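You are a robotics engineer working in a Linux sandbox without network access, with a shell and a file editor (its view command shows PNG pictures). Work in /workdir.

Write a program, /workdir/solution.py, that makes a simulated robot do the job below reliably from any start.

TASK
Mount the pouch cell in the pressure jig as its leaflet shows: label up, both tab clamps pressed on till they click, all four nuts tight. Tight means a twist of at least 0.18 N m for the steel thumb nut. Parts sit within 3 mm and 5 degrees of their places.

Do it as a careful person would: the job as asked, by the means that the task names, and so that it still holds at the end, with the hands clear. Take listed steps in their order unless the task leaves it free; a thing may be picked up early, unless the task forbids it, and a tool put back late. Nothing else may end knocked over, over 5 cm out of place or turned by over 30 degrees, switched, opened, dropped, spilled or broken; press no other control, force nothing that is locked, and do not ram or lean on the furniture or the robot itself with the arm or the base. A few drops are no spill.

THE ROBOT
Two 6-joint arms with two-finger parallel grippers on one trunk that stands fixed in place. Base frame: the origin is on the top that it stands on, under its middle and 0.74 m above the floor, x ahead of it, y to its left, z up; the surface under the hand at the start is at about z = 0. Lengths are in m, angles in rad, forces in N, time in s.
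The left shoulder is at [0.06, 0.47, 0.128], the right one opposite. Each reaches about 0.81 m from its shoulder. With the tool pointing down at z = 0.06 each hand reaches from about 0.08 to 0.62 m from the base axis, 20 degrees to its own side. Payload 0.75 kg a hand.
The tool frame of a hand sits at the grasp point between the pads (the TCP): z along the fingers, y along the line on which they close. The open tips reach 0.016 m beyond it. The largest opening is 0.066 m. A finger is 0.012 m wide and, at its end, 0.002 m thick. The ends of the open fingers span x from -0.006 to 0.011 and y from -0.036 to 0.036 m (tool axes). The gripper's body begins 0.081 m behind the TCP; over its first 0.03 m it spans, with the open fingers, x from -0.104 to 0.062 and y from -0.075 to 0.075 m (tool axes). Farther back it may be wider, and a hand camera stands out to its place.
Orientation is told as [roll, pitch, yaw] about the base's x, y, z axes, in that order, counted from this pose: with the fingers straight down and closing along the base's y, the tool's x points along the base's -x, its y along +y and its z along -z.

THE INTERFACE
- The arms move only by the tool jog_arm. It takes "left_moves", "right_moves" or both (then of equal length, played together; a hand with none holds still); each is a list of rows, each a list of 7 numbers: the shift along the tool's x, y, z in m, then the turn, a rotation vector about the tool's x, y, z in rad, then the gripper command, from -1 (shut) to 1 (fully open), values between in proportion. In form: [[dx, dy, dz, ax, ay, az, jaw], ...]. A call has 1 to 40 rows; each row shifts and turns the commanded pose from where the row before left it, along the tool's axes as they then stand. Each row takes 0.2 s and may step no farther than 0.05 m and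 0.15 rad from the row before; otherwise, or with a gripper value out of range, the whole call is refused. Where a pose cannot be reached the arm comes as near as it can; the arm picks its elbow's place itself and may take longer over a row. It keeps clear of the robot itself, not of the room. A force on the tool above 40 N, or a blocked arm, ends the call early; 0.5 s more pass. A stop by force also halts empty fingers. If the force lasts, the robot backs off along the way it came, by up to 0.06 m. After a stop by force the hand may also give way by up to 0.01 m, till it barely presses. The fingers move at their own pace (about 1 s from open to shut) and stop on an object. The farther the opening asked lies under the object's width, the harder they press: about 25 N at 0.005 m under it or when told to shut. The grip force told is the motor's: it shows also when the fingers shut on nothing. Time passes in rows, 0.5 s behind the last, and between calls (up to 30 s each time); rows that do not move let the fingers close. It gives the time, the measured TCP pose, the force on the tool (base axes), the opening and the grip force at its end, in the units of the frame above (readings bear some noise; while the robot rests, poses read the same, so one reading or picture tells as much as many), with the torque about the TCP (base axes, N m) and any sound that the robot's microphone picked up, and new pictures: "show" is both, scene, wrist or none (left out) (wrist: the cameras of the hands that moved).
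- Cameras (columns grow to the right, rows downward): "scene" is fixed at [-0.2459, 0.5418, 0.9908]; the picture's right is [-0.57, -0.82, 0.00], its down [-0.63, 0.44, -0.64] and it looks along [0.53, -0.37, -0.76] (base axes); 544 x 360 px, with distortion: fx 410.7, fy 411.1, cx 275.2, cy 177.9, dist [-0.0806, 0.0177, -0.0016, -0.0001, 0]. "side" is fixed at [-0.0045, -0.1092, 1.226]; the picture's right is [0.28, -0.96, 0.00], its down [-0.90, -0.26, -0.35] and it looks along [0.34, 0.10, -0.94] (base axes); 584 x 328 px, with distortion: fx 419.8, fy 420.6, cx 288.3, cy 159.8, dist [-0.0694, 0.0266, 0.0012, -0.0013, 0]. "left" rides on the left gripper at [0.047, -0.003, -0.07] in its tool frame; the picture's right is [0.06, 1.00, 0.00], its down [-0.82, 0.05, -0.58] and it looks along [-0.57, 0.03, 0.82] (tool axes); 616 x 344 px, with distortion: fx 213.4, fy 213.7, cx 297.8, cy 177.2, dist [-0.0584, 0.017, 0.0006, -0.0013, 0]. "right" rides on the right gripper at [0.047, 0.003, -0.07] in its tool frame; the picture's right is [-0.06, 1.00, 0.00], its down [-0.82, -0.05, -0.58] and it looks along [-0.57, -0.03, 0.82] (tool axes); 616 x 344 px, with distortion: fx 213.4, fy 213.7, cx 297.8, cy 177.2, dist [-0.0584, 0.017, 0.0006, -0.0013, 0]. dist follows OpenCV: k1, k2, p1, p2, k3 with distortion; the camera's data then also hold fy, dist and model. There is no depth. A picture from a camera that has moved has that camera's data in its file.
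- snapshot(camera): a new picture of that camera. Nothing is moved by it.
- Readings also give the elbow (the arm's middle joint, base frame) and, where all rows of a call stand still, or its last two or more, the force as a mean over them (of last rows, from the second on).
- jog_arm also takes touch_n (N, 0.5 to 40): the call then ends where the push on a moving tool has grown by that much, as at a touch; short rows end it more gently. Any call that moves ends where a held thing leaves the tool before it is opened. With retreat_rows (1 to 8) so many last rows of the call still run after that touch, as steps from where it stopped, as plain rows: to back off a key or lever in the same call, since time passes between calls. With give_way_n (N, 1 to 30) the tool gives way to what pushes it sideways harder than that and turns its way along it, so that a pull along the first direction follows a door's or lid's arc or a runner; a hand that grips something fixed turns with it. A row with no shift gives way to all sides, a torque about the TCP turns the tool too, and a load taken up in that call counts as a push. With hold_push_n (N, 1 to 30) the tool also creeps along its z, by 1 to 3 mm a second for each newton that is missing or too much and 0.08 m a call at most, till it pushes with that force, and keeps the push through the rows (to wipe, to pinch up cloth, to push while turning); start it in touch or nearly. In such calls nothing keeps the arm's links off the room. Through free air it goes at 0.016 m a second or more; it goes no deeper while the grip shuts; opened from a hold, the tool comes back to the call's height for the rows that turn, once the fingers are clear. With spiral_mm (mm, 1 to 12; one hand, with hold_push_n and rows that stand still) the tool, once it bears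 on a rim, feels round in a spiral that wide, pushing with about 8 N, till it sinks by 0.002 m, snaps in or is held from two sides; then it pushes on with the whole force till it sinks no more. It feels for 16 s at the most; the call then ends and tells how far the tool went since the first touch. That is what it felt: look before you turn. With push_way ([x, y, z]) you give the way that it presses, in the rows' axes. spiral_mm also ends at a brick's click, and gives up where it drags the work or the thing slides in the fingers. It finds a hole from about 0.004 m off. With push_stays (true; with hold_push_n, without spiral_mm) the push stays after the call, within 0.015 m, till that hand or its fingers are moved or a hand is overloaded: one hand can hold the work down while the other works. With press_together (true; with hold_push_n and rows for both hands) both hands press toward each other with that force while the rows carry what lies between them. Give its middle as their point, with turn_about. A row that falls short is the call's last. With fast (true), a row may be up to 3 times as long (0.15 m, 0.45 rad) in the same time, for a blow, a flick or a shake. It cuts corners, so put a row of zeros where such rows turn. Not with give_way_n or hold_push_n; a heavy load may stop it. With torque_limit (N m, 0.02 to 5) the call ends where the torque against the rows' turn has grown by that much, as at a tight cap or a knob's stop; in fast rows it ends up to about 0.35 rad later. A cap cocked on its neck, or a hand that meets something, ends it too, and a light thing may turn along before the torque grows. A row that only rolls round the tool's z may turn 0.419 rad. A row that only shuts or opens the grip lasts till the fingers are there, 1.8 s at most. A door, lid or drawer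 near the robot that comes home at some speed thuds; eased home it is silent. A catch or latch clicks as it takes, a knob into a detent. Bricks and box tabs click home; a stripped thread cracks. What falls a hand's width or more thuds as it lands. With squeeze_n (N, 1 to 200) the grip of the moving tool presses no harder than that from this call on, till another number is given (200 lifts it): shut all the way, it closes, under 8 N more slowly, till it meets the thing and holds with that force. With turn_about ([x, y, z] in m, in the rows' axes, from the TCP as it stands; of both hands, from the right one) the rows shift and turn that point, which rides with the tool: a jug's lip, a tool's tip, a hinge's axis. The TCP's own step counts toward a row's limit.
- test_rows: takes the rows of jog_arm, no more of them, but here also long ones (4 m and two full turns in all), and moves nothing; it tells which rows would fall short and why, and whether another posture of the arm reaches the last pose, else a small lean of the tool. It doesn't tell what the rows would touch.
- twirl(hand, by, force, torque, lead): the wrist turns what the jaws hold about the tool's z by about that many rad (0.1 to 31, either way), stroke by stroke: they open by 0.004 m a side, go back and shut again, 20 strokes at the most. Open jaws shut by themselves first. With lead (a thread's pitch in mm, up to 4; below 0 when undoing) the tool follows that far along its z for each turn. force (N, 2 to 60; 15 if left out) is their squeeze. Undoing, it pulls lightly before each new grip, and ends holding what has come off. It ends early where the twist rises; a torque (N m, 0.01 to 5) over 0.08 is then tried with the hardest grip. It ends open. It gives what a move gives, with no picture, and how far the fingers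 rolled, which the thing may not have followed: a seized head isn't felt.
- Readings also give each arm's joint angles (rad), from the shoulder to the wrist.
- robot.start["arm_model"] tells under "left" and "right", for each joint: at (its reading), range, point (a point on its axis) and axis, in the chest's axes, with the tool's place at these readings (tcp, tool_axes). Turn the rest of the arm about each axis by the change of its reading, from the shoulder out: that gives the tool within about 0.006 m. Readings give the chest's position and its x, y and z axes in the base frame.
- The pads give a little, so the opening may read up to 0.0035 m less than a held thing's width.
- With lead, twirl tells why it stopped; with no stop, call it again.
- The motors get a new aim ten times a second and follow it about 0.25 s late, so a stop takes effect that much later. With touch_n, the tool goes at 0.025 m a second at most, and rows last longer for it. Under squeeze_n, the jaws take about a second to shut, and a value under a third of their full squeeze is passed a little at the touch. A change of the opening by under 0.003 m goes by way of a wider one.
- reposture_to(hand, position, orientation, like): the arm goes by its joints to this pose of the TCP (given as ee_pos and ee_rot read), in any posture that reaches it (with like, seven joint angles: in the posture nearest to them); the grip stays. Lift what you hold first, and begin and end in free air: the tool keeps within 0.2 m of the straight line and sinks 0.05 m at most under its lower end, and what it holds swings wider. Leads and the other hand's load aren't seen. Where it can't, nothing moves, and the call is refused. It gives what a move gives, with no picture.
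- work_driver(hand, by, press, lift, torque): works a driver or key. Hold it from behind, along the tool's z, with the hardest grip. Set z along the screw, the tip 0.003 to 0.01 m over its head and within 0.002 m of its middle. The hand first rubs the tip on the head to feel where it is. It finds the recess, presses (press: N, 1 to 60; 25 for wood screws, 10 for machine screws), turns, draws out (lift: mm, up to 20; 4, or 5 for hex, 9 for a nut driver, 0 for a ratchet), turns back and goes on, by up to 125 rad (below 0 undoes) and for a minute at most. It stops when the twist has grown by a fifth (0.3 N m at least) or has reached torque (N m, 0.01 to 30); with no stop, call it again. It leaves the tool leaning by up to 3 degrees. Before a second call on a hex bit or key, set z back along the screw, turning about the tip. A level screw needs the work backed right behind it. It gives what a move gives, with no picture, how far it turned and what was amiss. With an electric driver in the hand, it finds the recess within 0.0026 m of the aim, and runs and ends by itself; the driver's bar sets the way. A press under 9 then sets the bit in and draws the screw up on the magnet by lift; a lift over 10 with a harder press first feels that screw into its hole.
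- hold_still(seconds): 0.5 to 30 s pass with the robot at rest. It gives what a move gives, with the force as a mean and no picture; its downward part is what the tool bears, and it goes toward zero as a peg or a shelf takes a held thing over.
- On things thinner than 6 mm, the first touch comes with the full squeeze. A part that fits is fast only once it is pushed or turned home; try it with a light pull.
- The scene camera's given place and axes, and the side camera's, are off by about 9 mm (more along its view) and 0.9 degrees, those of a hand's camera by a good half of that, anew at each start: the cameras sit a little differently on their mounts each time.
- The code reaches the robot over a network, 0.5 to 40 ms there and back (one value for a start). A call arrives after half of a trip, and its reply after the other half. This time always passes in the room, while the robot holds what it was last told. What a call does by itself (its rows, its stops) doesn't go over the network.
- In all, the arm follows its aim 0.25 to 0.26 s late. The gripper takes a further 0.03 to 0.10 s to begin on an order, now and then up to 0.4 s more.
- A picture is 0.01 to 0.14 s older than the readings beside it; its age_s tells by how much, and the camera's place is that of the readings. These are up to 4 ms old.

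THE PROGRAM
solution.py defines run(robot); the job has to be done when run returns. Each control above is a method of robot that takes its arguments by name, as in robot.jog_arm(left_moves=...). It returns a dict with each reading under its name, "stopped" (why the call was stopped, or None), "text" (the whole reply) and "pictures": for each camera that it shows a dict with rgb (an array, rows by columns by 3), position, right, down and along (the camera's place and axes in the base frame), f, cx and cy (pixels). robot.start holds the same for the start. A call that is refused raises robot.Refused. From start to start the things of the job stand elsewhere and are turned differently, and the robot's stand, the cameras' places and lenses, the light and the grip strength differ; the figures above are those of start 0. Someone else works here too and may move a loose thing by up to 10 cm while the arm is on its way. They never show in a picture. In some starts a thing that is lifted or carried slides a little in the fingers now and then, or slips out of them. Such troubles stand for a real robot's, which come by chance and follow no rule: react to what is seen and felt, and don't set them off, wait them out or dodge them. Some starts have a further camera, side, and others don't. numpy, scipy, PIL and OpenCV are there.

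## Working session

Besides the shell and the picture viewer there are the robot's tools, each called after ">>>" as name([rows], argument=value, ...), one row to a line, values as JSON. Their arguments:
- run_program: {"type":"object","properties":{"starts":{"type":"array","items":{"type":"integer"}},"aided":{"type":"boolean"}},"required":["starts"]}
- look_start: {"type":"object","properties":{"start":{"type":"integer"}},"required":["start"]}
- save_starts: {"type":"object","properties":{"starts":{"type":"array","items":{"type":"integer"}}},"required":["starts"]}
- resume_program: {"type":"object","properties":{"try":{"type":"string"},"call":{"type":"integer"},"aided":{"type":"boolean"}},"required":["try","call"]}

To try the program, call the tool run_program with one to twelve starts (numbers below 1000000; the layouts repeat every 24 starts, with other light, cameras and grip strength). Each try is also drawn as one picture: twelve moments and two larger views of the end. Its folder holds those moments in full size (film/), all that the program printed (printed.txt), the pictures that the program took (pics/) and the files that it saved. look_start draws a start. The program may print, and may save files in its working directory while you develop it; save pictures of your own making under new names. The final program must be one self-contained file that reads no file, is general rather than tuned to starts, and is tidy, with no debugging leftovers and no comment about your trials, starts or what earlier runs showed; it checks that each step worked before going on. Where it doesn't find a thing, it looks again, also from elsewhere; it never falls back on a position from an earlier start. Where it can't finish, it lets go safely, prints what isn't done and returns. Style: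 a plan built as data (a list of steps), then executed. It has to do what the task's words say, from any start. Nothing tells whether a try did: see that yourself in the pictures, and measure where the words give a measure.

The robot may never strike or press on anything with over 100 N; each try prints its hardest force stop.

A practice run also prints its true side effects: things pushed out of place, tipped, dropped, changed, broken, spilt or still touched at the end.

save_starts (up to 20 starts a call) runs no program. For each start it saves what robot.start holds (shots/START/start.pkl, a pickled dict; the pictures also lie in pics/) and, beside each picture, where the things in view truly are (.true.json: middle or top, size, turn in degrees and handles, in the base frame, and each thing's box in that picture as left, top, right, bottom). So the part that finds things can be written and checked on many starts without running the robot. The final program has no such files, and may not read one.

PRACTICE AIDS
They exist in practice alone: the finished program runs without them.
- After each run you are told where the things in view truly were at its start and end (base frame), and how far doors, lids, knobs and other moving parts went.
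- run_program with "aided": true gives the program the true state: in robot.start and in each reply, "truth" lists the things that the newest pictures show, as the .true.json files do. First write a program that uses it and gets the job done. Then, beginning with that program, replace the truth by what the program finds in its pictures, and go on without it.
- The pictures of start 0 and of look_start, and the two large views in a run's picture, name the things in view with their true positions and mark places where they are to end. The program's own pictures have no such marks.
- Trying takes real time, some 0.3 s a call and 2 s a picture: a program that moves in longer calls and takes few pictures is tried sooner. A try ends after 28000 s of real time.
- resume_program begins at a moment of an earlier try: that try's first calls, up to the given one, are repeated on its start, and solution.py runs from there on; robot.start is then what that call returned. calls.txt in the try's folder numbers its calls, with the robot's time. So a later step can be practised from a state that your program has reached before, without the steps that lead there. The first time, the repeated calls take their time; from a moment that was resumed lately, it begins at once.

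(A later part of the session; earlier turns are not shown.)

```bash
cd /workdir && cat src/80_mount.py
```

```text
# ---------------------------------------------------------------- mounting

NUDGES = MM * np.vstack([np.zeros((2, 3)), 0.7 * spokes(4), 1.4 * spokes(6)])
GUIDE_MOUTH = 19.5 * MM     # from this height over the base the guides lead a pad or the cell down
BLADE = 9 * MM
LEAD_IN = 3.5 * MM          # the bare tip of a post, over which a nut slides
PITCH = 1.25 * MM
# Ways in which the jig may have been pushed; the first is not at all.
SHOVES = [frame(offset, about(2, degrees * DEG))
          for degrees in (0, -7, 7) for offset in MM * np.vstack([np.zeros(3), 8 * spokes(6)])]
WOUND = 2.75                # how far the wrist rolls either way in a stroke
SLACK = 4.0                 # so many rad short of the top plate a nut is left until all are on
SNUG = 0.12                 # N m
TIGHT = 0.19, 0.25          # N m: the least that passes, and what is aimed for if the fingers have the strength
GRIP_LEVER = 0.0102         # the twist at which the fingers slip on a nut, for each newton of their squeeze


class Fitter(Handler):
    """Mounts parts on the jig."""

    def __init__(self, robot):
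        super().__init__(robot)
        self.unsure = None          # the part last brought to the jig and its seat, till it is seen to sit there

    @property
    def jig(self):
        for jig in self.bench.loose(JIG):
            return jig
        raise Trouble("the jig is not in sight")

    def mounted(self, kind, place):
        return next((body for body in self.bench.bodies if body.kind is kind and body.seat is not None
                     and length(body.seat[:2, 3] - MM * np.array(place[:2])) < 5 * MM), None)

    def survey(self):
        self.get_bearings()
        if not self.refit_jig(self.look_round(self.jig)):
            raise Trouble("the jig is not where it seemed to be")

    def refit_jig(self, views):
        """Follows the jig by its own edges and those of the parts on it; tells whether the pictures show it."""
        jig = self.jig
        riders = [body for body in self.bench.bodies if body.seat is not None]
        whole = Shape(*JIG.shape.pieces, *[piece.moved(body.seat) for body in riders for piece in body.kind.shape.pieces])
        blockers = self.bench.near(jig.middle, 0.1, jig, *riders)

        def fitted(start, doubt):
            pose = fit(whole, start, views, blockers, doubt, (8, 4, 2))
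            return agreement(whole, pose, views, blockers), pose

        sliding, rocking = doubt_of(2, 0.01, 0.01, 1.5), doubt_of(2, 2, 2, 1.5)
        score, pose = fitted(jig.pose, sliding)
        s0=score #DBG
        if score < 1.5 * Bench.CONVINCING:
            score, pose = clearly_best([(score, pose), *[fitted(jig.pose @ shove, sliding) for shove in SHOVES[1:]]])
        s1=score #DBG
        rocked = fitted(pose, rocking)
        tilted = len(views) > 1 and max(lean(pose), lean(rocked[1])) > 1 * DEG
        score, pose = max((score, pose), rocked, key=first) if tilted else clearly_best([(score, pose), rocked])
        d=untwist(inverse(jig.pose)@pose);log('  jig',d[:3]/MM,d[3:]/DEG,'%.2f %.2f %.2f'%(s0,s1,score)) #DBG
        if score > Bench.CONVINCING:
            jig.pose = pose
        for body in riders:
            body.pose = jig.pose @ body.seat
        return score > Bench.CONVINCING

    def recover(self):
        """Empties the hand, then makes sure of the jig, which may have been pushed."""
        super().recover()
        for nudge in (0.0, 0.2, -0.2) if self.bench else ():
            if self.bench.loose(JIG) and self.refit_jig(self.look_round(self.jig)):
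                break
            views, before = self.tour(nudge), self.bench.loose(JIG)
            self.bench.bodies = [body for body in self.bench.bodies if body.kind is not JIG]
            self.bench.search(JIG, Evidence(views, *WORK_AREA), views)
            self.bench.bodies += [] if self.bench.loose(JIG) else before

    def over(self, seat, height):
        """The tool pose that has the held part so high over its seat."""
        return self.jig.pose @ shifted(seat, height * UP) @ self.grip.hold

    def height_over(self, seat):
        return (inverse(self.jig.pose @ seat) @ self.arm.tool @ inverse(self.grip.hold))[2, 3]

    def insist_on_firm_hold(self):
        overlap = FINGERTIP[2] - carry(inverse(self.grip.hold), self.held.kind.shape.top)[2]
        if overlap < 2.2 * MM or lean(self.grip.hold) > 14 * DEG:
            raise Trouble(f"the {self.held.kind.name} has slid too far in the fingers")

    def sight(self):
        """Measures the held part and the jig in one picture, and gives that picture."""
        view = self.arm.look()
        self.check_hold(view)
        self.insist_on_firm_hold()
        bare = in_sight(view, self.jig.skin, [(self.held.kind.shape, self.held.pose)])[1].mean()
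        log('  bare %.2f'%bare) #DBG
        if bare > 0.2 and not self.refit_jig([view]):
            raise Trouble("the jig is not where it was")
        return view

    def bring(self, kind, place, mouth, release=0.0):
        """Fetches a part and holds it just over the mouth of its place; gives the seat with the turn chosen."""
        self.fetch(kind, self.jig.pose @ frame(MM * np.array(place) + release * UP))
        self.insist_on_firm_hold()
        seat = shifted(inverse(self.jig.pose) @ self.grip.end, -release * UP)
        self.unsure = self.held, seat
        among_posts = abs(place[1]) < 45
        above = self.over(seat, (POST_HEIGHT + 22 - place[2]) * MM if among_posts else mouth + 30 * MM)
        behind = above @ frame((-20 * MM, 0, 0))
        self.travel(behind if among_posts and self.rig.joints(behind) is not None else above)
        view = self.sight()
        if kind is NUT:
            post = self.jig.pose @ frame(seat[:3, 3] * [1, 1, 0])
            tip = fit(post_tip_shape(), post, [view], [(NUT.shape, self.held.pose)], doubt_of(1.5, 0.01, 0.01, 0.01))
            seat = shifted(seat, (inverse(post) @ tip)[:3, 3])
            log('  post',(inverse(post) @ tip)[:3, 3]/MM,'%.2f'%agreement(post_tip_shape(),tip,[view],[]),NCALL) #DBG
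        self.arm.glide(shifted(self.over(seat, 0), (self.arm.tool - self.over(seat, 0))[2, 3] * UP),
                       self.over(seat, mouth + 7 * MM))
        self.check_hold(self.arm.look())
        return seat

    def enter(self, seat, mouth, depth):
        """Lowers the held part by some depth into the mouth of its seat; from the rim it lifts and tries beside."""
        for nudge in NUDGES:
            aimed = shifted(seat, nudge)
            self.arm.settle(self.over(aimed, mouth + 2 * MM), 0.7 * MM)
            self.arm.push(self.over(aimed, mouth - depth))
            log('   enter',nudge[:2]/MM,self.arm.miss(self.over(seat, mouth - depth))/MM,self.arm.reply['left_ft_force']) #DBG
            short = self.arm.miss(self.over(seat, mouth - depth))
            if short[2] < 2.8 * MM and length(short[:2]) < 4 * MM:
                return
            self.arm.push(self.over(seat, mouth + 7 * MM))
            self.sight()
        raise Trouble(f"the {self.held.kind.name} does not go onto its seat")

    def sits(self, body, seat, views):
        """Whether pictures show a body on its seat; where they show it near there, that becomes its pose."""
        self.refit_jig(views)
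        shape, blockers = body.kind.shape, self.bench.near(self.jig.middle, 0.1, body)
        pose = fit(shape, self.jig.pose @ seat, views, blockers, doubt_of(2, 2, 3, 3))
        score = agreement(shape, pose, views, blockers)
        off = inverse(self.jig.pose @ seat) @ pose
        d=untwist(off);log(' VERIFY',len(views),d[:3]/MM,d[3:]/DEG,'%.2f'%score,NCALL);SHOW(views,Body(body.kind,pose)) #DBG
        if score < Bench.CONVINCING:
            return False
        body.pose, body.score = pose, score
        raised = (carry(off, shape.skin) - shape.skin)[:, 2].max()
        return (length(off[:2, 3]) < 2.3 * MM and (not body.kind.period or abs(heading(off)) < 4 * DEG)
                and -3.5 * MM < raised < (2.2 if len(views) == 1 else 3.1) * MM)

    def verify(self, body, seat):
        """Books a body as mounted if it is seen on its seat, at a glance or from all round."""
        self.arm.open(WIDEST)
        body.seat = None
        if (self.sits(body, seat, [self.arm.look()])
                or self.sits(body, seat, self.look_round(Body(body.kind, self.jig.pose @ seat)))):
            body.seat, body.pose, self.unsure = seat, self.jig.pose @ seat, None
        return body.seat is not None

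    def sits_after_all(self):
        """Whether the part of an attempt that went wrong has come to sit on its place nonetheless."""
        return self.unsure is not None and self.unsure[0] in self.bench.bodies and self.verify(*self.unsure)

    def press_down(self, body, seat, force):
        """Presses on the middle of a body with the shut fingertips."""
        top = self.jig.pose @ seat @ frame(body.kind.shape.top)
        touch = Planner(self.rig, self.bench, body).poke(top)
        self.arm.open(POKING)
        self.travel(shifted(touch, 30 * MM * UP))
        self.arm.glide(shifted(touch, 10 * MM * UP))
        self.arm.push(shifted(touch, -MM * UP), 2 * MM)
        self.arm.press(force)
        log('   pressed',self.arm.miss(touch)/MM,self.arm.reply['left_ft_force']) #DBG
        self.arm.push(shifted(touch, 70 * MM * UP), 10 * MM)

    def lay_in(self, kind, place):
        """Lays a pad or the cell between the guides."""
        if self.sits_after_all():
            return
        release = GUIDE_MOUTH - place[2] * MM
        seat = self.bring(kind, place, release + 8 * MM, release)
        body = self.held
        self.arm.settle(self.over(seat, release + 6 * MM), 0.6 * MM)
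        self.arm.push(self.over(seat, release))
        log('   laid',self.arm.miss(self.over(seat,release))/MM,self.arm.reply['left_ft_force']) #DBG
        self.let_go(4 * MM, 80 * MM)
        if self.verify(body, seat):
            return
        if length((body.pose - self.jig.pose @ seat)[:2, 3]) < 3 * MM:
            self.press_down(body, seat, 3)
        if not self.verify(body, seat):
            raise Trouble(f"the {kind.name} does not lie flat between the guides")

    def clicked(self, kind):
        """Whether as many catches hold as there are clamps on with this one."""
        others = [body for body in self.bench.bodies if body.kind in {RED_CLAMP, BLACK_CLAMP} - {kind}]
        return self.arm.catches > sum(body.seat is not None for body in others)

    def clip_on(self, kind, place):
        """Presses a clamp onto its terminal till it clicks."""
        if self.clicked(kind) and self.sits_after_all():
            return
        seat = self.bring(kind, place, BLADE)
        body = self.held
        self.enter(seat, BLADE, 6.5 * MM)
        self.arm.push(self.over(seat, -1.5 * MM), 2 * MM)
        log('   clip',self.arm.miss(self.over(seat,0))/MM,self.arm.reply['left_ft_force']) #DBG
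        for _ in range(3):
            if not self.clicked(kind):
                self.arm.press(4)
                log('   clip +',self.arm.miss(self.over(seat,0))/MM,self.arm.reply['left_ft_force']) #DBG
        self.let_go(8 * MM, 50 * MM)
        for force in (10, 18):
            if not self.clicked(kind):
                self.press_down(body, seat, force)
        if not self.clicked(kind) or not self.verify(body, seat):
            raise Trouble(f"the {kind.name} has not clicked onto its terminal")

    def keep_clipped(self):
        """Presses the clamps home again if a catch has been heard to let go."""
        clamps = [body for body in self.bench.bodies if body.kind in (RED_CLAMP, BLACK_CLAMP)]
        for force, clamp in itertools.product((10, 18), clamps):
            if self.arm.catches < len(clamps):
                self.press_down(clamp, clamp.seat, force)
        if self.arm.catches < len(clamps):
            raise Trouble("a clamp has let go and does not click again")

    def thread_on(self, kind, place):
        """Lowers a plate or a spring down the posts."""
        if self.sits_after_all():
            return
        mouth = (POST_HEIGHT - place[2]) * MM
        seat = self.bring(kind, place, mouth)
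        body = self.held
        self.enter(seat, mouth, 7 * MM)
        self.arm.push(self.over(seat, 0), 5 * MM)
        log('   down',self.arm.miss(self.over(seat,0))/MM,self.arm.reply['left_ft_force']) #DBG
        if self.height_over(seat) > 4 * MM:
            raise Trouble(f"the {kind.name} does not go all the way down")
        self.let_go(7 * MM, mouth + 20 * MM)
        if not self.verify(body, seat):
            raise Trouble(f"the {kind.name} does not sit on its place")

    def round_nut(self, nut, start, end, pitch=0.0, step=0.4):
        """Joint angles that take the fingers round a nut, from one angle of the wrist to another."""
        def tool(yaw, sunk):
            return (nut.pose @ pointing_down(MM * np.array(NUT_PINCH.point) - sunk * UP, yaw)
                    @ frame((-NUT_PINCH.ahead * MM, 0, -PINCH_DEPTH)))

        straight = self.rig.kinematics.bearing(nut.middle) - heading(nut.pose)
        straight -= self.arm.joints(tool(straight, 0))[5]
        return [self.arm.joints(tool(straight + angle, pitch * (start - angle) / (2 * np.pi)))
                for angle in np.linspace(start, end, int(abs(end - start) / step) + 2)]

    def spot_nut(self, nut):
        """Finds a nut on its post anew, and with it the axis to turn about."""
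        view = self.arm.look()
        self.refit_jig([view])
        seen = fit(NUT.shape, nut.pose, [view], [], doubt_of(2, 1, 0.3, 1), (10, 5, 2))
        score = edge_agreement(NUT.shape, seen, [view], [])
        off = (inverse(nut.pose) @ seen)[:3, 3]
        log('   nut',off/MM,'z %.1f %.2f'%((nut.seat[2,3]+off[2])/MM,score),NCALL,TRUTH(self,nut));SHOW([view],Body(NUT,seen)) #DBG
        if score < Bench.CONVINCING or length(off[:2]) > 4 * MM:
            raise Trouble("the nut is not to be seen on its post")
        if abs(off[2]) > 1.8 * MM:      # for less, the count of turns tells its height better
            nut.seat = shifted(nut.seat, 0.7 * off[2] * UP)
        nut.pose = self.jig.pose @ nut.seat @ frame(off * [1, 1, 0])

    def reach_nut(self, nut):
        """Brings the open fingers, wound back, round a nut on its post."""
        arm = self.arm
        arm.jaws = (NUT_PINCH.width + 14) * MM
        self.travel(shifted(self.rig.tool(self.round_nut(nut, WOUND, WOUND)[0]), LIFT * UP))
        self.spot_nut(nut)
        around = self.rig.tool(self.round_nut(nut, WOUND, WOUND)[0])
        arm.glide(shifted(around, 16 * MM * UP))
        arm.glide(around)
        arm.settle(around, MM)
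        self.spot_nut(nut)

    def wind_back(self, nut):
        self.arm.jaws = (NUT_PINCH.width + 10) * MM
        self.arm.follow(self.round_nut(nut, self.arm.q[5], WOUND), wait=2, fast=True)
        log('   back',self.arm.miss(self.arm.goal)/MM) #DBG
        self.arm.learn()
        self.spot_nut(nut)

    def turn_nut(self, nut, angle, torque, step):
        """Grips a nut and turns it on by an angle; gives the angle at which it resisted that torque, or infinity."""
        arm, start = self.arm, self.arm.q[5]
        arm.open(NUT_PINCH.width * MM - SQUEEZE)
        if abs(arm.opening - (NUT_PINCH.width - 1) * MM) > 3 * MM:
            raise Trouble("the fingers have not closed on the nut")
        log('   grip %.1f %.1fN'%(arm.opening/MM,arm.reply['left_gripper_force']),carry(inverse(arm.tool),nut.middle)/MM,arm.reply['left_ft_force']) #DBG
        arm.follow(self.round_nut(nut, start, start - angle, PITCH, step), fast=True, torque_limit=torque)
        free = start - arm.q[5] if arm.resisted else np.inf
        log('   turn',nut.seat[:2,3]/MM,'%.2f of %.1f lim %.2f %s z %.2f T %.3f op %.1f'%(start-arm.q[5],angle,torque,arm.resisted,nut.seat[2,3]/MM,arm.reply['left_torque'][2],arm.opening/MM),carry(inverse(arm.tool),nut.middle)/MM,arm.reply['left_ft_force']) #DBG
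        if arm.resisted and torque > SNUG:
            # The wrist overruns the stop and comes back, which may undo the nut a little.
            way = self.round_nut(nut, arm.q[5], arm.q[5] - 0.24, PITCH, step)
            arm.play([arm.aim + q - way[0] for q in way[1:]])
            log('   on %.2f T %.3f op %.1f'%(start-arm.q[5],arm.reply['left_torque'][2],arm.opening/MM),carry(inverse(arm.tool),nut.middle)/MM,arm.reply['left_ft_force']) #DBG
        sunk = frame(PITCH * (arm.q[5] - start) / (2 * np.pi) * UP)
        nut.seat, nut.pose = nut.seat @ sunk, nut.pose @ sunk
        return free

    def leave_nut(self):
        self.arm.open((NUT_PINCH.width + 12) * MM)
        self.arm.push(shifted(self.arm.tool, LIFT * UP), 10 * MM)
        self.arm.resync()

    def screw_on(self, kind, place):
        """Sets a nut on its post and runs it down to just over the top plate, which is to stay level."""
        self.sits_after_all()
        nut = self.mounted(kind, place)
        if nut and self.verify(nut, nut.seat):
            self.reach_nut(nut)
        else:
            seat = self.bring(kind, (*place[:2], POST_HEIGHT - LEAD_IN / MM), LEAD_IN)
            self.enter(seat, LEAD_IN, 4.5 * MM)
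            nut, self.held, self.unsure = self.held, None, None
            nut.seat, nut.pose = frame((*MM * np.array(place[:2]), seat[2, 3])), self.jig.pose @ seat
        for _ in range(12):
            left = angle_to(nut, place) - SLACK
            stroke = np.clip(left, 0.1, self.arm.q[5] + WOUND)
            resisted = self.turn_nut(nut, stroke, SNUG, 0.4 if left > 5 else 0.25) < np.inf
            if left < stroke + 0.3 or resisted and left < 6:
                return self.leave_nut()
            self.wind_back(nut)
        raise Trouble("the nut does not run down its post")

    def tighten(self, places):
        """Gives the nuts a short stroke each, round after round, till in one round all resist almost at once."""
        due = places
        for torque in np.linspace(np.clip(GRIP_LEVER * self.arm.strength, *TIGHT), TIGHT[0], 20).tolist():
            free = []
            for place in due:
                nut = self.mounted(NUT, place)
                self.reach_nut(nut)
                stroke = np.clip(0.3 * angle_to(nut, place) + 1, 0.8, 2.2)
                free.append(self.turn_nut(nut, stroke, torque, 0.07 * stroke / 0.8))
                self.leave_nut()
            if due == places and max(free) < 0.4:
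                return print(f"All four nuts resist a twist of {torque:.2f} N m.")
            due = [place for place, angle in zip(due, free) if angle == np.inf] or places
        raise Trouble("the nuts do not get tight")


def angle_to(nut, place):
    """How far a nut has to be turned to come down to a place."""
    return 2 * np.pi * (nut.seat[2, 3] - place[2] * MM) / PITCH
```

```bash
cd /workdir && cat dev/x_meas.py; cat src/60_arm.py
```

```text
def AFTER(f):
    nuts=[b for b in f.bench.bodies if b.kind is NUT and b.seat is not None]
    if len(nuts)<4: return
    log('-- measure');a=f.arm
    for nut in nuts:
        f.reach_nut(nut);s=a.q[5];a.open(.02);T=[];way=f.round_nut(nut,s,s-.2,PITCH,.04);a0=a.aim
        for q in way[1:]:
            a.play([a0+q-way[0]]*3);T.append('%.2f:%.2f'%(s-a.q[5],a.reply['left_torque'][2]))
        log('   meas',*T);f.leave_nut()
    f.clear_off()


# ---------------------------------------------------------------- moving the arm

class Arm:
    """Drives the soft, sticking joints to true tool poses."""

    # For each joint, in rad: a fixed share and a share for each metre of reach.
    STICKING = 0.001 * np.array([[2.2, -2, 7.5, 2.3, 3.5, 2.3], [0, 33, 0, 0, 0, 0]])
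    SAG = 0.001 * np.array([[0, -2, 8.5, 0, -1, 0], [0, 45, 0, 0, 0, 0]])
    STIFFNESS = np.array([280, 280, 280, 100, 100, 18])     # N m a rad

    def __init__(self, robot):
        self.robot = robot
        self.rig = Rig(robot.start)
        self.jaws = WIDEST
        self.aim = None             # the joint angles now commanded
        self.goal = None            # where the last move was meant to take the tool
        self.bias = np.zeros(6)     # by how much the tool has lately had to be aimed off, as shift and turn
        self.strength = 0.0         # the hardest that the fingers have squeezed
        self.catches = 0            # how many catches have been heard to take and not to let go again
        self.note(robot.start)

    def note(self, reply):
        self.reply = reply
        self.q = self.rig.kinematics.read(reply)
        self.opening = reply[HAND + "_opening"]
        self.strength = max(self.strength, reply[HAND + "_gripper_force"])
        for sound in re.findall("snap|click|pop", " ".join(re.findall("heard: .*", reply["text"]))):
            self.catches += -1 if sound == "pop" else 1
        if 'heard' in reply['text']: log('   HEARD',re.findall(r"heard: (.*)", reply["text"]),NCALL) #DBG

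    def resync(self):
        """Makes the commanded pose, from which the rows count, a known one."""
        self.aim, self.bias = self.q, np.zeros(6)
        self.note(self.robot.reposture_to(hand=HAND, position=self.reply[HAND + "_ee_pos"],
                                          orientation=self.reply[HAND + "_ee_rot"],
                                          like=self.reply[HAND + "_joint angles"]))

    @property
    def tool(self):
        return self.rig.tool(self.q)

    @property
    def resisted(self):
        """Whether the last turn ended at its torque limit."""
        return "torque grew" in self.reply["text"]

    def joints(self, pose):
        q = self.rig.joints(pose, 0.02)
        if q is None:
            raise Trouble("the arm does not reach the pose it needs")
        return q

    def aim_for(self, q, change=0.0):
        """The command that brings the joints to q when they move by that change, or keeps them there."""
        kinematics = self.rig.kinematics
        slope = kinematics.jacobian(q)
        off = np.linalg.solve(slope.T @ slope + 1e-3 * np.eye(6), slope.T @ self.bias)
        load = [1, kinematics.distance(carry(kinematics.forward(q), (0, 0, -0.12)))]
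        return q + off - load @ self.SAG + load @ self.STICKING * np.clip(change / 0.002, -1, 1)

    def play(self, aims, **options):
        """One row for each set of commanded joint angles."""
        poses = [self.rig.kinematics.forward(q) for q in [self.aim, *aims]]
        jaw = float(np.clip(2 * self.jaws / WIDEST - 1, -1, 1))
        longest = np.array([0.049, 0.149]) * (3 if options.get("fast") else 1)
        rows = []
        for start, goal in zip(poses, poses[1:]):
            count = int((length(untwist(inverse(start) @ goal).reshape(2, 3)) / longest).max()) + 1
            stops = [between(start, goal, i / count) for i in range(count + 1)]
            rows += [[*untwist(inverse(a) @ b).round(9).tolist(), jaw] for a, b in zip(stops, stops[1:])]
        for i in range(0, len(rows), 40):
            self.note(self.robot.jog_arm(**{HAND + "_moves": rows[i:i + 40]}, **options))
            if self.resisted:
                break
            short = np.array(re.findall(r"short by ([\d.]+) m and ([\d.]+) rad", self.reply["text"]), float)
            if self.reply["stopped"] or (short.reshape(-1, 2) > [2 * MM, 0.1]).any():
                self.aim = self.q
                log('   STOP',NCALL,self.reply['text'].split('\n')[-1][:300]) #DBG
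                raise Trouble("the arm did not get through: " + (self.reply["stopped"] or "out of reach"))
        self.aim = self.q if "now the measured" in self.reply["text"] else aims[-1]

    def look(self):
        return View(self.rig, {**self.reply, "pictures": self.robot.snapshot(camera=HAND)["pictures"]})

    def swing(self, *poses, step=0.04, turn=0.36):
        """Moves quickly through poses in free air, by the joints."""
        way = [self.q]
        for pose in poses:
            start, goal = way[-1], self.joints(pose)
            tools = [self.rig.tool(q) for q in np.linspace(start, goal, 9)]
            hops = np.array([untwist(inverse(a) @ b) for a, b in zip(tools, tools[1:])])
            count = int(8 * max(length(hops[:, :3]).max() / step, length(hops[:, 3:]).max() / turn)) + 1
            way += list(np.linspace(start, goal, count + 1)[1:])
        self.follow(way, fast=True)

    def follow(self, way, wait=0, **options):
        """Leads the joints along a way, after some still rows; then the lead is taken back."""
        self.goal = self.rig.tool(way[-1])
        aims = [self.aim_for(b, 3 * (b - a)) for a, b in zip(way, way[1:])]
        self.play([self.aim] * wait + aims + aims[-1:] + [self.aim_for(way[-1])], **options)

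    def line(self, start, goal, step):
        move = untwist(inverse(start) @ goal)
        count = int(max(length(move[:3]) / step, length(move[3:]) / 0.08)) + 1
        way = [self.rig.joints(between(start, goal, i / count), 0.02) for i in range(1, count)]
        return [q for q in way if q is not None] + [self.joints(goal)]

    def push(self, goal, step=4 * MM):
        """Moves along a straight line on which something may be touched."""
        self.follow([self.q, *self.line(self.tool, goal, step)])

    def glide(self, *goals, step=8 * MM):
        """Moves along straight lines through free air."""
        poses = [self.tool, *goals]
        self.follow([self.q] + [q for a, b in zip(poses, goals) for q in self.line(a, b, step)])
        GL.append((len(goals),self.miss(goals[-1]),self.bias.copy(),self.q,self.reply['t'])) #DBG
        self.learn()

    def learn(self):
        """Corrects the aim by what the last move, made in free air, has missed."""
        short, turn = (self.goal - self.tool)[:3, 3], rotvec(self.goal[:3, :3] @ self.tool[:3, :3].T)
        self.bias += np.r_[short * np.clip(np.abs(short) / (2 * MM), 0.4, [0.85, 0.85, 0.6]), 0.2 * turn]
        self.bias = np.clip(self.bias, -0.01, 0.01)

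    def miss(self, goal):
        """How far the point between the fingertips is from where the goal would put it."""
        return (self.tool - goal)[:3] @ (0, 0, PINCH_DEPTH, 1)

    def settle(self, goal, within):
        """Comes down on a pose again and again until the fingertips are true to it."""
        for allowed in within * np.array([1, 1, 1.15, 1.3, 1.6, 2, 2.4]):
            if length(self.miss(goal) * [1, 1, 0.4]) < allowed:
                break
            self.glide(shifted(goal, 5 * MM * UP), shifted(goal, 5 * MM * UP), goal, step=4 * MM)
            if self.miss(goal)[2] > 3 * MM and self.reply[HAND + "_ft_force"][2] > 9:
                raise Trouble("the hand comes down on something")
        log('   settle','%.1f'%(allowed/MM),self.miss(goal)/MM,'bias',self.bias[:3]*1e3) #DBG

    def press(self, force):
        """Bears straight down on what the tool touches, with about that many newtons more."""
        load = -force * self.rig.kinematics.jacobian(self.q)[2] / self.STIFFNESS
        self.play([self.aim + share * load for share in (0.33, 0.67, 1, 1)])

    def open(self, opening):
        """Brings the fingers to an opening, or onto what is between them."""
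        self.jaws = min(opening, WIDEST)
        for _ in range(3):
            self.play([self.aim] * 2)
            squeezing = self.opening > self.jaws and self.reply[HAND + "_gripper_force"] > 12
            if squeezing or abs(self.opening - self.jaws) < MM:
                break
```

```bash
cd /workdir && cat src/70_job.py src/90_run.py; cat dev/rec.py
```

```text
# ---------------------------------------------------------------- looking, taking and carrying

# Poses from which the table is surveyed: bearing and reach from the shoulder, height, turn, pitch and roll.
SURVEY = [(-0.4, 0.48, 0.16, 0.7, -0.3, 0), (-0.3, 0.36, 0.15, 0.7, -0.45, 0), (0.0, 0.36, 0.15, -0.7, -0.45, 0),
          (-0.5, 0.45, 0.18, -1.3, -0.1, 0.25), (-0.75, 0.42, 0.2, -2.2, -0.1, 0), (-1.1, 0.2, 0.15, 0, -0.45, 0),
          (-1.45, 0.33, 0.22, -0.3, -0.35, 0), (-1.3, 0.44, 0.16, -0.3, -0.45, 0), (-1.25, 0.5, 0.15, -0.4, -0.3, 0),
          (-1.2, 0.55, 0.18, -0.7, 0.15, 0), (-1.0, 0.55, 0.2, -0.7, 0.25, 0), (-0.8, 0.6, 0.15, 0, 0.3, 0),
          (-0.8, 0.55, 0.18, 0, 0.15, 0), (-1.0, 0.5, 0.18, 1.2, -0.1, -0.25), (-0.7, 0.42, 0.2, 2.7, -0.1, 0),
          (-0.75, 0.34, 0.17, 1.2, -0.2, 0.3), (-0.6, 0.2, 0.17, 0.4, -0.4, 0), (-0.8, 0.36, 0.3, 0, -0.15, 0)]

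# Ways in which a part may have slid between the fingertips, in the tool frame; the first is not at all.
SLIDES = [frame((x * MM, 0, PINCH_DEPTH + z * MM), about(1, degrees * DEG)) @ frame((0, 0, -PINCH_DEPTH))
          for degrees in (0, -12, 12, -26, 26) for x, z in ((0, 0), (-4, 0), (4, 0), (0, 4))]


class Handler:
    """Finds, takes and carries parts."""

    def __init__(self, robot):
        self.arm = Arm(robot)
        self.rig = self.arm.rig
        self.bench = None
        self.held = None        # the body between the fingers
        self.grip = None

    def tour(self, nudge=0.0):
        """Pictures of the whole work area; a nudge takes them from other places."""
        views = []
        for bearing, reach, height, turn, pitch, roll in SURVEY:
            place = self.rig.kinematics.shoulder * [1, 1, 0] + about(2, bearing) @ [reach - abs(nudge) / 15, 0, height]
            self.arm.swing(pointing_down(place, bearing + turn + nudge, pitch, roll))
            views.append(self.arm.look())
        return views

    def get_bearings(self):
        """Learns the errors of the arm and its camera, and where all things lie."""
        self.arm.resync()
        views = self.tour()
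        self.rig.balance(views)
        matches = match_features(views)
        if calibrate(self.rig, views, matches) < 150:
            raise Trouble("the pictures of the table do not fit together")
        self.bench = Bench(level_on_mat(self.rig, views), self.rig.kinematics.shoulder)
        self.bench.search(JIG, Evidence(views, *WORK_AREA), views)
        for jig in self.bench.loose(JIG):
            calibrate(self.rig, views, matches, (JIG.shape, fit(JIG.shape, jig.pose, views, [], doubt_of(2, 2, 2, 2))))
        self.bench = Bench(level_on_mat(self.rig, views), self.rig.kinematics.shoulder)
        self.take_stock(views)

    def take_stock(self, views):
        """Forgets the loose parts that are no longer where they were, and searches for all missing ones."""
        for body in [body for kind in KINDS[1:] for body in self.bench.loose(kind)]:
            if self.bench.shown(body, best_views(views, body.skin, 4)) < Bench.CONVINCING:
                self.bench.bodies.remove(body)
        evidence = Evidence(views, *WORK_AREA)
        for kind in KINDS:
            self.bench.search(kind, evidence, views)
            log(kind.name,[(b.middle[:2]/MM,round(b.score,2).__float__()) for b in self.bench.loose(kind)]) #DBG

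    def raised(self, pose, height):
        """Poses that lead straight up to a height, drawn in where the reach ends."""
        poses = []
        for z in np.linspace(pose[2, 3], height, int(max(0, height - pose[2, 3]) / 0.03 + 1.9))[1:]:
            pose = shifted(pose, (z - pose[2, 3]) * UP)
            inward = 5 * MM * unit((self.rig.kinematics.shoulder - pose[:3, 3]) * [1, 1, 0])
            pose = next((drawn for n in range(12) if self.rig.joints(drawn := shifted(pose, n * inward)) is not None),
                        pose)
            poses.append(pose)
        return poses

    def travel(self, goal):
        """Goes to a pose by the lowest way that leaves room round the hand and its load."""
        planner = Planner(self.rig, self.bench, self.held)
        start, gape = self.arm.tool, max(self.arm.opening, self.arm.jaws)
        load = self.held and inverse(self.grip.hold)
        ends = [(pose[:3, 3], planner.passage(pose, gape, load) - 3 * MM) for pose in (start, goal)]

        def clear(tool):
            needed = min(15 * MM, *(room + 0.25 * length(tool[:3, 3] - place) for place, room in ends))
            return planner.passage(tool, gape, load) > needed

        for height in (0.0, 0.08, 0.12, 0.16, 0.2):
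            up, down = self.raised(start, height), [goal, *self.raised(goal, height)][::-1]
            across = np.linspace(self.arm.joints(up[-1]) if up else self.arm.q, self.arm.joints(down[0]), 25)
            if all(clear(self.rig.tool(q)) for q in across):
                break
        corners = [*up, *up[-1:], *down[:-1][:1], *down]
        self.arm.swing(*corners, step=0.031 if self.held else 0.04)

    def look_round(self, body):
        """Three close pictures of a body from different sides."""
        self.arm.jaws = WIDEST
        poses = Planner(self.rig, self.bench, body).viewpoints()
        views = []
        for pose in sorted(poses, key=lambda pose: -self.arm.q[5] * self.rig.joints(pose)[5]):
            self.travel(pose)
            views.append(self.arm.look())
        return views

    def inspect(self, body):
        """Finds a loose body anew in close pictures; gives None if it is not there."""
        views = self.look_round(body)
        self.bench.bodies.remove(body)
        evidence = Evidence(views, body.middle[:2] - 0.05, body.middle[:2] + 0.05)
        free = length(evidence.places - body.middle[:2]) < 0.03
        found = max([self.bench.examine(body.kind, [body.pose], views, on_floor=False)]
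                    + [self.bench.examine(body.kind, poses, views) for poses in evidence.proposals(body.kind, free, 1)],
                    key=score_of)
        log(' inspect',body.kind.name,found.middle/MM,'moved',(found.middle-body.middle)/MM,'lean %.0f score %.2f'%(lean(found.pose)/DEG,found.score));SHOW(views,found) #DBG
        if found.score < Bench.CONVINCING:
            return None
        self.bench.bodies.append(found)
        return found

    def find(self, kind):
        """A loose part of a kind, freshly seen; the table is surveyed again if it is not where it was."""
        for nudge in (None, 0.0, 0.2, -0.2):
            if nudge is not None:
                self.clear_off()
                self.take_stock(self.tour(nudge))
            for body in sorted(self.bench.loose(kind), key=score_of, reverse=True):
                if body := self.inspect(body):
                    return body
                if nudge is None:
                    break
        raise Trouble(f"no loose {kind.name} is in sight")

    def clear_off(self):
        """Draws the empty hand up above everything."""
        if poses := self.raised(self.arm.tool, 0.17):
            self.arm.swing(*poses)
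        self.arm.jaws = WIDEST

    def confirm(self, body):
        """Looks whether a body is still in its place, and sharpens its pose."""
        view = self.arm.look()
        blockers = self.bench.near(body.middle, 0.06, body)
        pose = fit(body.kind.shape, body.pose, [view], blockers, doubt_of(2, 0.3, 0.5, 3))
        score = agreement(body.kind.shape, pose, [view], blockers)
        log('  confirm',(pose-body.pose)[:3,3]/MM,'%.2f'%score) #DBG
        body.pose = pose
        SHOW([view],body) #DBG
        if score < 0.5 * body.score:
            raise Trouble(f"the {body.kind.name} is no longer where it was")

    def take(self, body, grip):
        """Closes the fingers on a body and lifts it."""
        arm = self.arm
        arm.jaws = grip.gape
        self.travel(shifted(body.pose @ grip.taking, LIFT * UP))
        if abs(arm.opening - grip.gape) > 1.5 * MM:
            arm.open(grip.gape)
        self.confirm(body)
        arm.glide(shifted(body.pose @ grip.taking, 0.6 * LIFT * UP))
        arm.glide(shifted(body.pose @ grip.taking, 4 * MM * UP))
        self.confirm(body)
        around = body.pose @ grip.taking
        arm.settle(around, 0.7 * MM)
        if length(arm.miss(around)) > 4 * MM:
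            raise Trouble(f"the fingers do not get down round the {body.kind.name}")
        arm.open(grip.width - SQUEEZE)
        grip.hold = grip.hold @ twist(untwist(inverse(around) @ arm.tool) * [1, 0, 1, 0, 1, 0])
        self.held, self.grip = body, grip
        log('  closed %.1f %.1fN'%(arm.opening/MM,arm.reply['left_gripper_force'])) #DBG
        if not self.holding():
            raise Trouble(f"the fingers have not closed on the {body.kind.name} as they should")
        arm.glide(*self.raised(arm.tool, arm.tool[2, 3] + 0.9 * LIFT))
        self.check_hold(arm.look())

    def holding(self):
        return -4.5 * MM < self.arm.opening - self.grip.width < 2.5 * MM

    def check_hold(self, view):
        """Measures how the held part sits in the fingers; gives the angle by which it has turned in them."""
        body, grip, shape = self.held, self.grip, self.held.kind.shape
        if not self.holding():
            raise Trouble(f"the fingers do not hold the {body.kind.name} as they should")
        found = []
        for slide in SLIDES:
            pose = fit(shape, view.tool @ slide @ inverse(grip.hold), [view], [], doubt_of(2, 1, 4, 4), (8, 4, 2, 2))
            found.append((edge_agreement(shape, pose, [view], []), pose))
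            if found[0][0] > 0.56:
                break
        score, pose = clearly_best(found)
        d=untwist(grip.hold@inverse(view.tool)@pose);log('  hold',d[:3]/MM,d[3:]/DEG,'%.2f/%.2f n%d'%(score,found[0][0],len(found)),'open %.1f'%(self.arm.opening/MM),NCALL);SHOW([view],Body(body.kind,pose)) #DBG
        if score < Bench.CONVINCING:
            raise Trouble(f"the {body.kind.name} is not to be seen in the fingers")
        before, grip.hold = grip.hold, inverse(pose) @ view.tool
        body.pose = pose
        return length(untwist(inverse(before) @ grip.hold)[3:])

    def let_go(self, slack, rise=LIFT):
        """Opens the fingers a little and draws them off upward."""
        self.held.pose = self.arm.tool @ inverse(self.grip.hold)
        self.held = None
        self.arm.open(self.grip.width + slack)
        self.arm.glide(*self.raised(self.arm.tool, self.arm.tool[2, 3] + rise), step=12 * MM)

    def set_down(self):
        """Puts the held part on a free place."""
        for _ in range(3):
            end = Planner(self.rig, self.bench, self.held).landing(self.grip)
            self.travel(shifted(end @ self.grip.hold, LIFT * UP))
            if self.check_hold(self.arm.look()) < 4 * DEG:
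                break
        self.arm.glide(shifted(end @ self.grip.hold, 6 * MM * UP))
        self.arm.push(end @ self.grip.hold)
        self.let_go(12 * MM)

    def fetch(self, kind, seat):
        """Gets a part into the fingers, square for its seat; awkward ones are first set down handily."""
        body = self.find(kind)
        for _ in range(5):
            planner = Planner(self.rig, self.bench, body)
            direct = planner.choose([(seat @ spin, 0) for spin in kind.spins()], True)
            detour = None if direct and direct.cost < 6 else planner.detour()
            log(' plan',direct and round(direct.cost,1),detour and (round(detour.cost,1).item(),round(lean(body.pose@detour.hold)/DEG))) #DBG
            if direct and (not detour or direct.cost < detour.cost + 4):
                return self.take(body, direct)
            if not detour:
                break
            self.take(body, detour)
            self.set_down()
            body = self.inspect(body) or self.find(kind)
        body.score = 0.0
        raise Trouble(f"there is no way to grip the {kind.name}")

    def recover(self):
        """Gets the hand empty and above everything after an attempt that went wrong."""
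        arm = self.arm
        if self.bench:
            self.bench.mishaps.append(arm.goal)
        if self.held:
            self.held.pose = arm.tool @ inverse(self.grip.hold)
            if not self.holding():
                self.held.pose, self.held.score = self.bench.laid_flat(self.held.kind, self.held.pose), 1.0
                self.held = None
        if not self.held:
            arm.open(arm.opening + 8 * MM)
        for pose in self.raised(arm.tool, 0.16)[-1:]:
            arm.push(pose, 10 * MM)
        arm.resync()
        if self.held:
            self.set_down()
        self.clear_off()


# ---------------------------------------------------------------- the plan

ATTEMPTS = 7


@dataclass
class Step:
    words: str
    action: object      # a method of Fitter; it raises Trouble unless it sees or feels that it has worked
    arguments: tuple = ()


def build_plan():
    """The steps in the leaflet's order; places are in mm from the middle of the cell's bed."""
    posts = list(enumerate(POSTS, 1))
    return [
        Step("look the table over", Fitter.survey),
        Step("lay in the lower pad", Fitter.lay_in, (PAD, (0, 0, 0))),
        Step("lay in the cell, label up", Fitter.lay_in, (CELL, (0, 0, 8))),
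        Step("press on the red clamp", Fitter.clip_on, (RED_CLAMP, (16, -68.5, 13.5))),
        Step("press on the black clamp", Fitter.clip_on, (BLACK_CLAMP, (-16, -68.5, 13.5))),
        Step("lay in the upper pad", Fitter.lay_in, (PAD, (0, 0, 18))),
        Step("put on the pressure plate", Fitter.thread_on, (PRESSURE_PLATE, (0, 0, 26))),
        *[Step(f"put on spring {n}", Fitter.thread_on, (SPRING, (*post, 34.5))) for n, post in posts],
        Step("put on the top plate", Fitter.thread_on, (TOP_PLATE, (0, 0, 64))),
        *[Step(f"screw on nut {n}", Fitter.screw_on, (NUT, (*post, 72))) for n, post in posts],
        Step("tighten the nuts crosswise", Fitter.tighten, ([(*post, 72) for post in POSTS],)),
        Step("see that both clamps hold", Fitter.keep_clipped),
    ]


def succeeds(robot, words, action, *arguments):
    try:
        action(*arguments)
    except (Trouble, robot.Refused) as trouble:
        print(f"{words}: {trouble}")
        log('TROUBLE',words,trouble,NCALL,[f.name for f in traceback.extract_tb(trouble.__traceback__)][1:]) #DBG
        return False
    return True


def carry_out(robot, fitter, step):
    """Tries a step till it has worked; after each failure the hand is emptied and drawn clear."""
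    for _ in range(ATTEMPTS):
        if succeeds(robot, step.words, step.action, fitter, *step.arguments):
            return True
        if not any(succeeds(robot, "get clear", fitter.recover) for _ in range(3)):
            break
    return False


def run(robot):
    fitter = Fitter(robot)
    steps = build_plan()
    steps = BEGIN(fitter, steps) #DBG
    while steps and carry_out(robot, fitter, steps[0]):
        steps.pop(0)
        DONE(fitter, steps) #DBG
    succeeds(robot, "draw the hand clear", fitter.clear_off)
    print("Not done: " + "; ".join(step.words for step in steps) if steps else "The cell is mounted.")


# ---- DEV recorder
import pickle, time, traceback
np.set_printoptions(precision=1, suppress=True, linewidth=200)
LOG = []; TAG = ['']; OUT = open('log.txt', 'w'); PK = open('calls.pkl', 'wb'); NCALL=[0]
def log(*a): print(*a, file=OUT, flush=True)
class Rec:
    def __init__(s, robot):
        s._r = robot; s.start = robot.start; s.Refused = robot.Refused; s.last = robot.start
        if robot.start['t']>1:
            o=pickle.load(open('/workdir/runs/'+RES.split('/')[0]+'/calls.pkl','rb'))['r'];s.start={**robot.start,'pictures':o['pictures'],'arm_model':o['arm_model']}
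        pickle.dump(dict(tag='start', name='start', kw={}, r=s.start), PK)
    def __getattr__(s, name):
        def call(**kw):
            r = getattr(s._r, name)(**kw); NCALL[0]+=1
            if 'left_ee_pos' in r: s.last = r
            if name=='snapshot': LASTT[0]=r.get('truth')
            pickle.dump(dict(tag=TAG[0], name=name, kw=kw, r={**s.last, **r}), PK); PK.flush()
            return r
        return call
GL=[];SH=[];SHF=open('shown.pkl','wb')
def SHOW(views,*bodies):
    for v in views: pickle.dump((NCALL[0],TAG[0],cv2.imencode('.jpg',v.rgb,[1,97])[1],v.q,v.opening,[(b.kind.name,b.pose.copy()) for b in bodies]),SHF);SHF.flush()
def dump(f):
    pickle.dump(dict(GL=GL,SH=SH,errors=f.rig.errors,stand=f.rig.stand,gains=f.rig.gains),open('dbg.pkl','wb'))
def state(f,left=0):
    pickle.dump(dict(left=left,total=len(build_plan()),catches=f.arm.catches,strength=f.arm.strength,errors=f.rig.errors,stand=f.rig.stand,gains=f.rig.gains,aim=f.arm.aim,jaws=f.arm.jaws,bias=f.arm.bias,bodies=[(b.kind.name,b.pose,b.score,b.seat) for b in f.bench.bodies]),open('state%d.pkl'%NCALL[0],'wb'))
def restore(f,path):
    D=pickle.load(open('/workdir/runs/'+path,'rb'));KN={k.name:k for k in KINDS};f.rig.adopt(D['errors']);f.rig.stand=D['stand'];f.rig.gains=D['gains'];f.arm.aim=D['aim'];f.arm.jaws=D['jaws'];f.arm.bias=D['bias'];f.arm.catches=D.get('catches',CATCH);f.arm.strength=D.get('strength',25)
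    f.bench=Bench(Body(MAT,D['bodies'][0][1]),f.rig.kinematics.shoulder);f.bench.bodies+=[Body(KN[a],P,sc,se) for a,P,sc,se in D['bodies'][2:]]
CATCH=2;FIT=[];RES='025_start2/state584.pkl';LASTT=[None]
def TRUTH(f,b):
    T=LASTT[0] or [];T=[t for t in T if 'nut' in t['name'] and length(t['centre']-b.middle)<.03]+[t for t in T if t['name']=='jig base']
    return [(round(t['centre'][0]*1e3),round(t['centre'][1]*1e3),round(t['centre'][2]*1e3),t['yaw']) for t in T]
def BEGIN(f,steps):
    FIT.append(f)
    if f.arm.robot.start['t']>1:
        NCALL[0]=int(RES.split('state')[1][:-4]);restore(f,RES);D=pickle.load(open('/workdir/runs/'+RES,'rb'));steps=steps[min(D.get('total',24)-D['left'],len(steps)-1):]
    DONE(f,steps);return steps
def DONE(f,steps):
    if f.bench: state(f,len(steps))
    if steps: TAG[0]=steps[0].words
    log('==',steps[0].words if steps else 'ALL DONE',NCALL,f.arm.robot.last['t'],time.strftime('%H:%M'))
def AFTER(f): pass
_run=run
def run(robot):
    try: _run(Rec(robot));AFTER(FIT[0])
    except Exception: log('CRASH',traceback.format_exc())
    dump(FIT[0])
```

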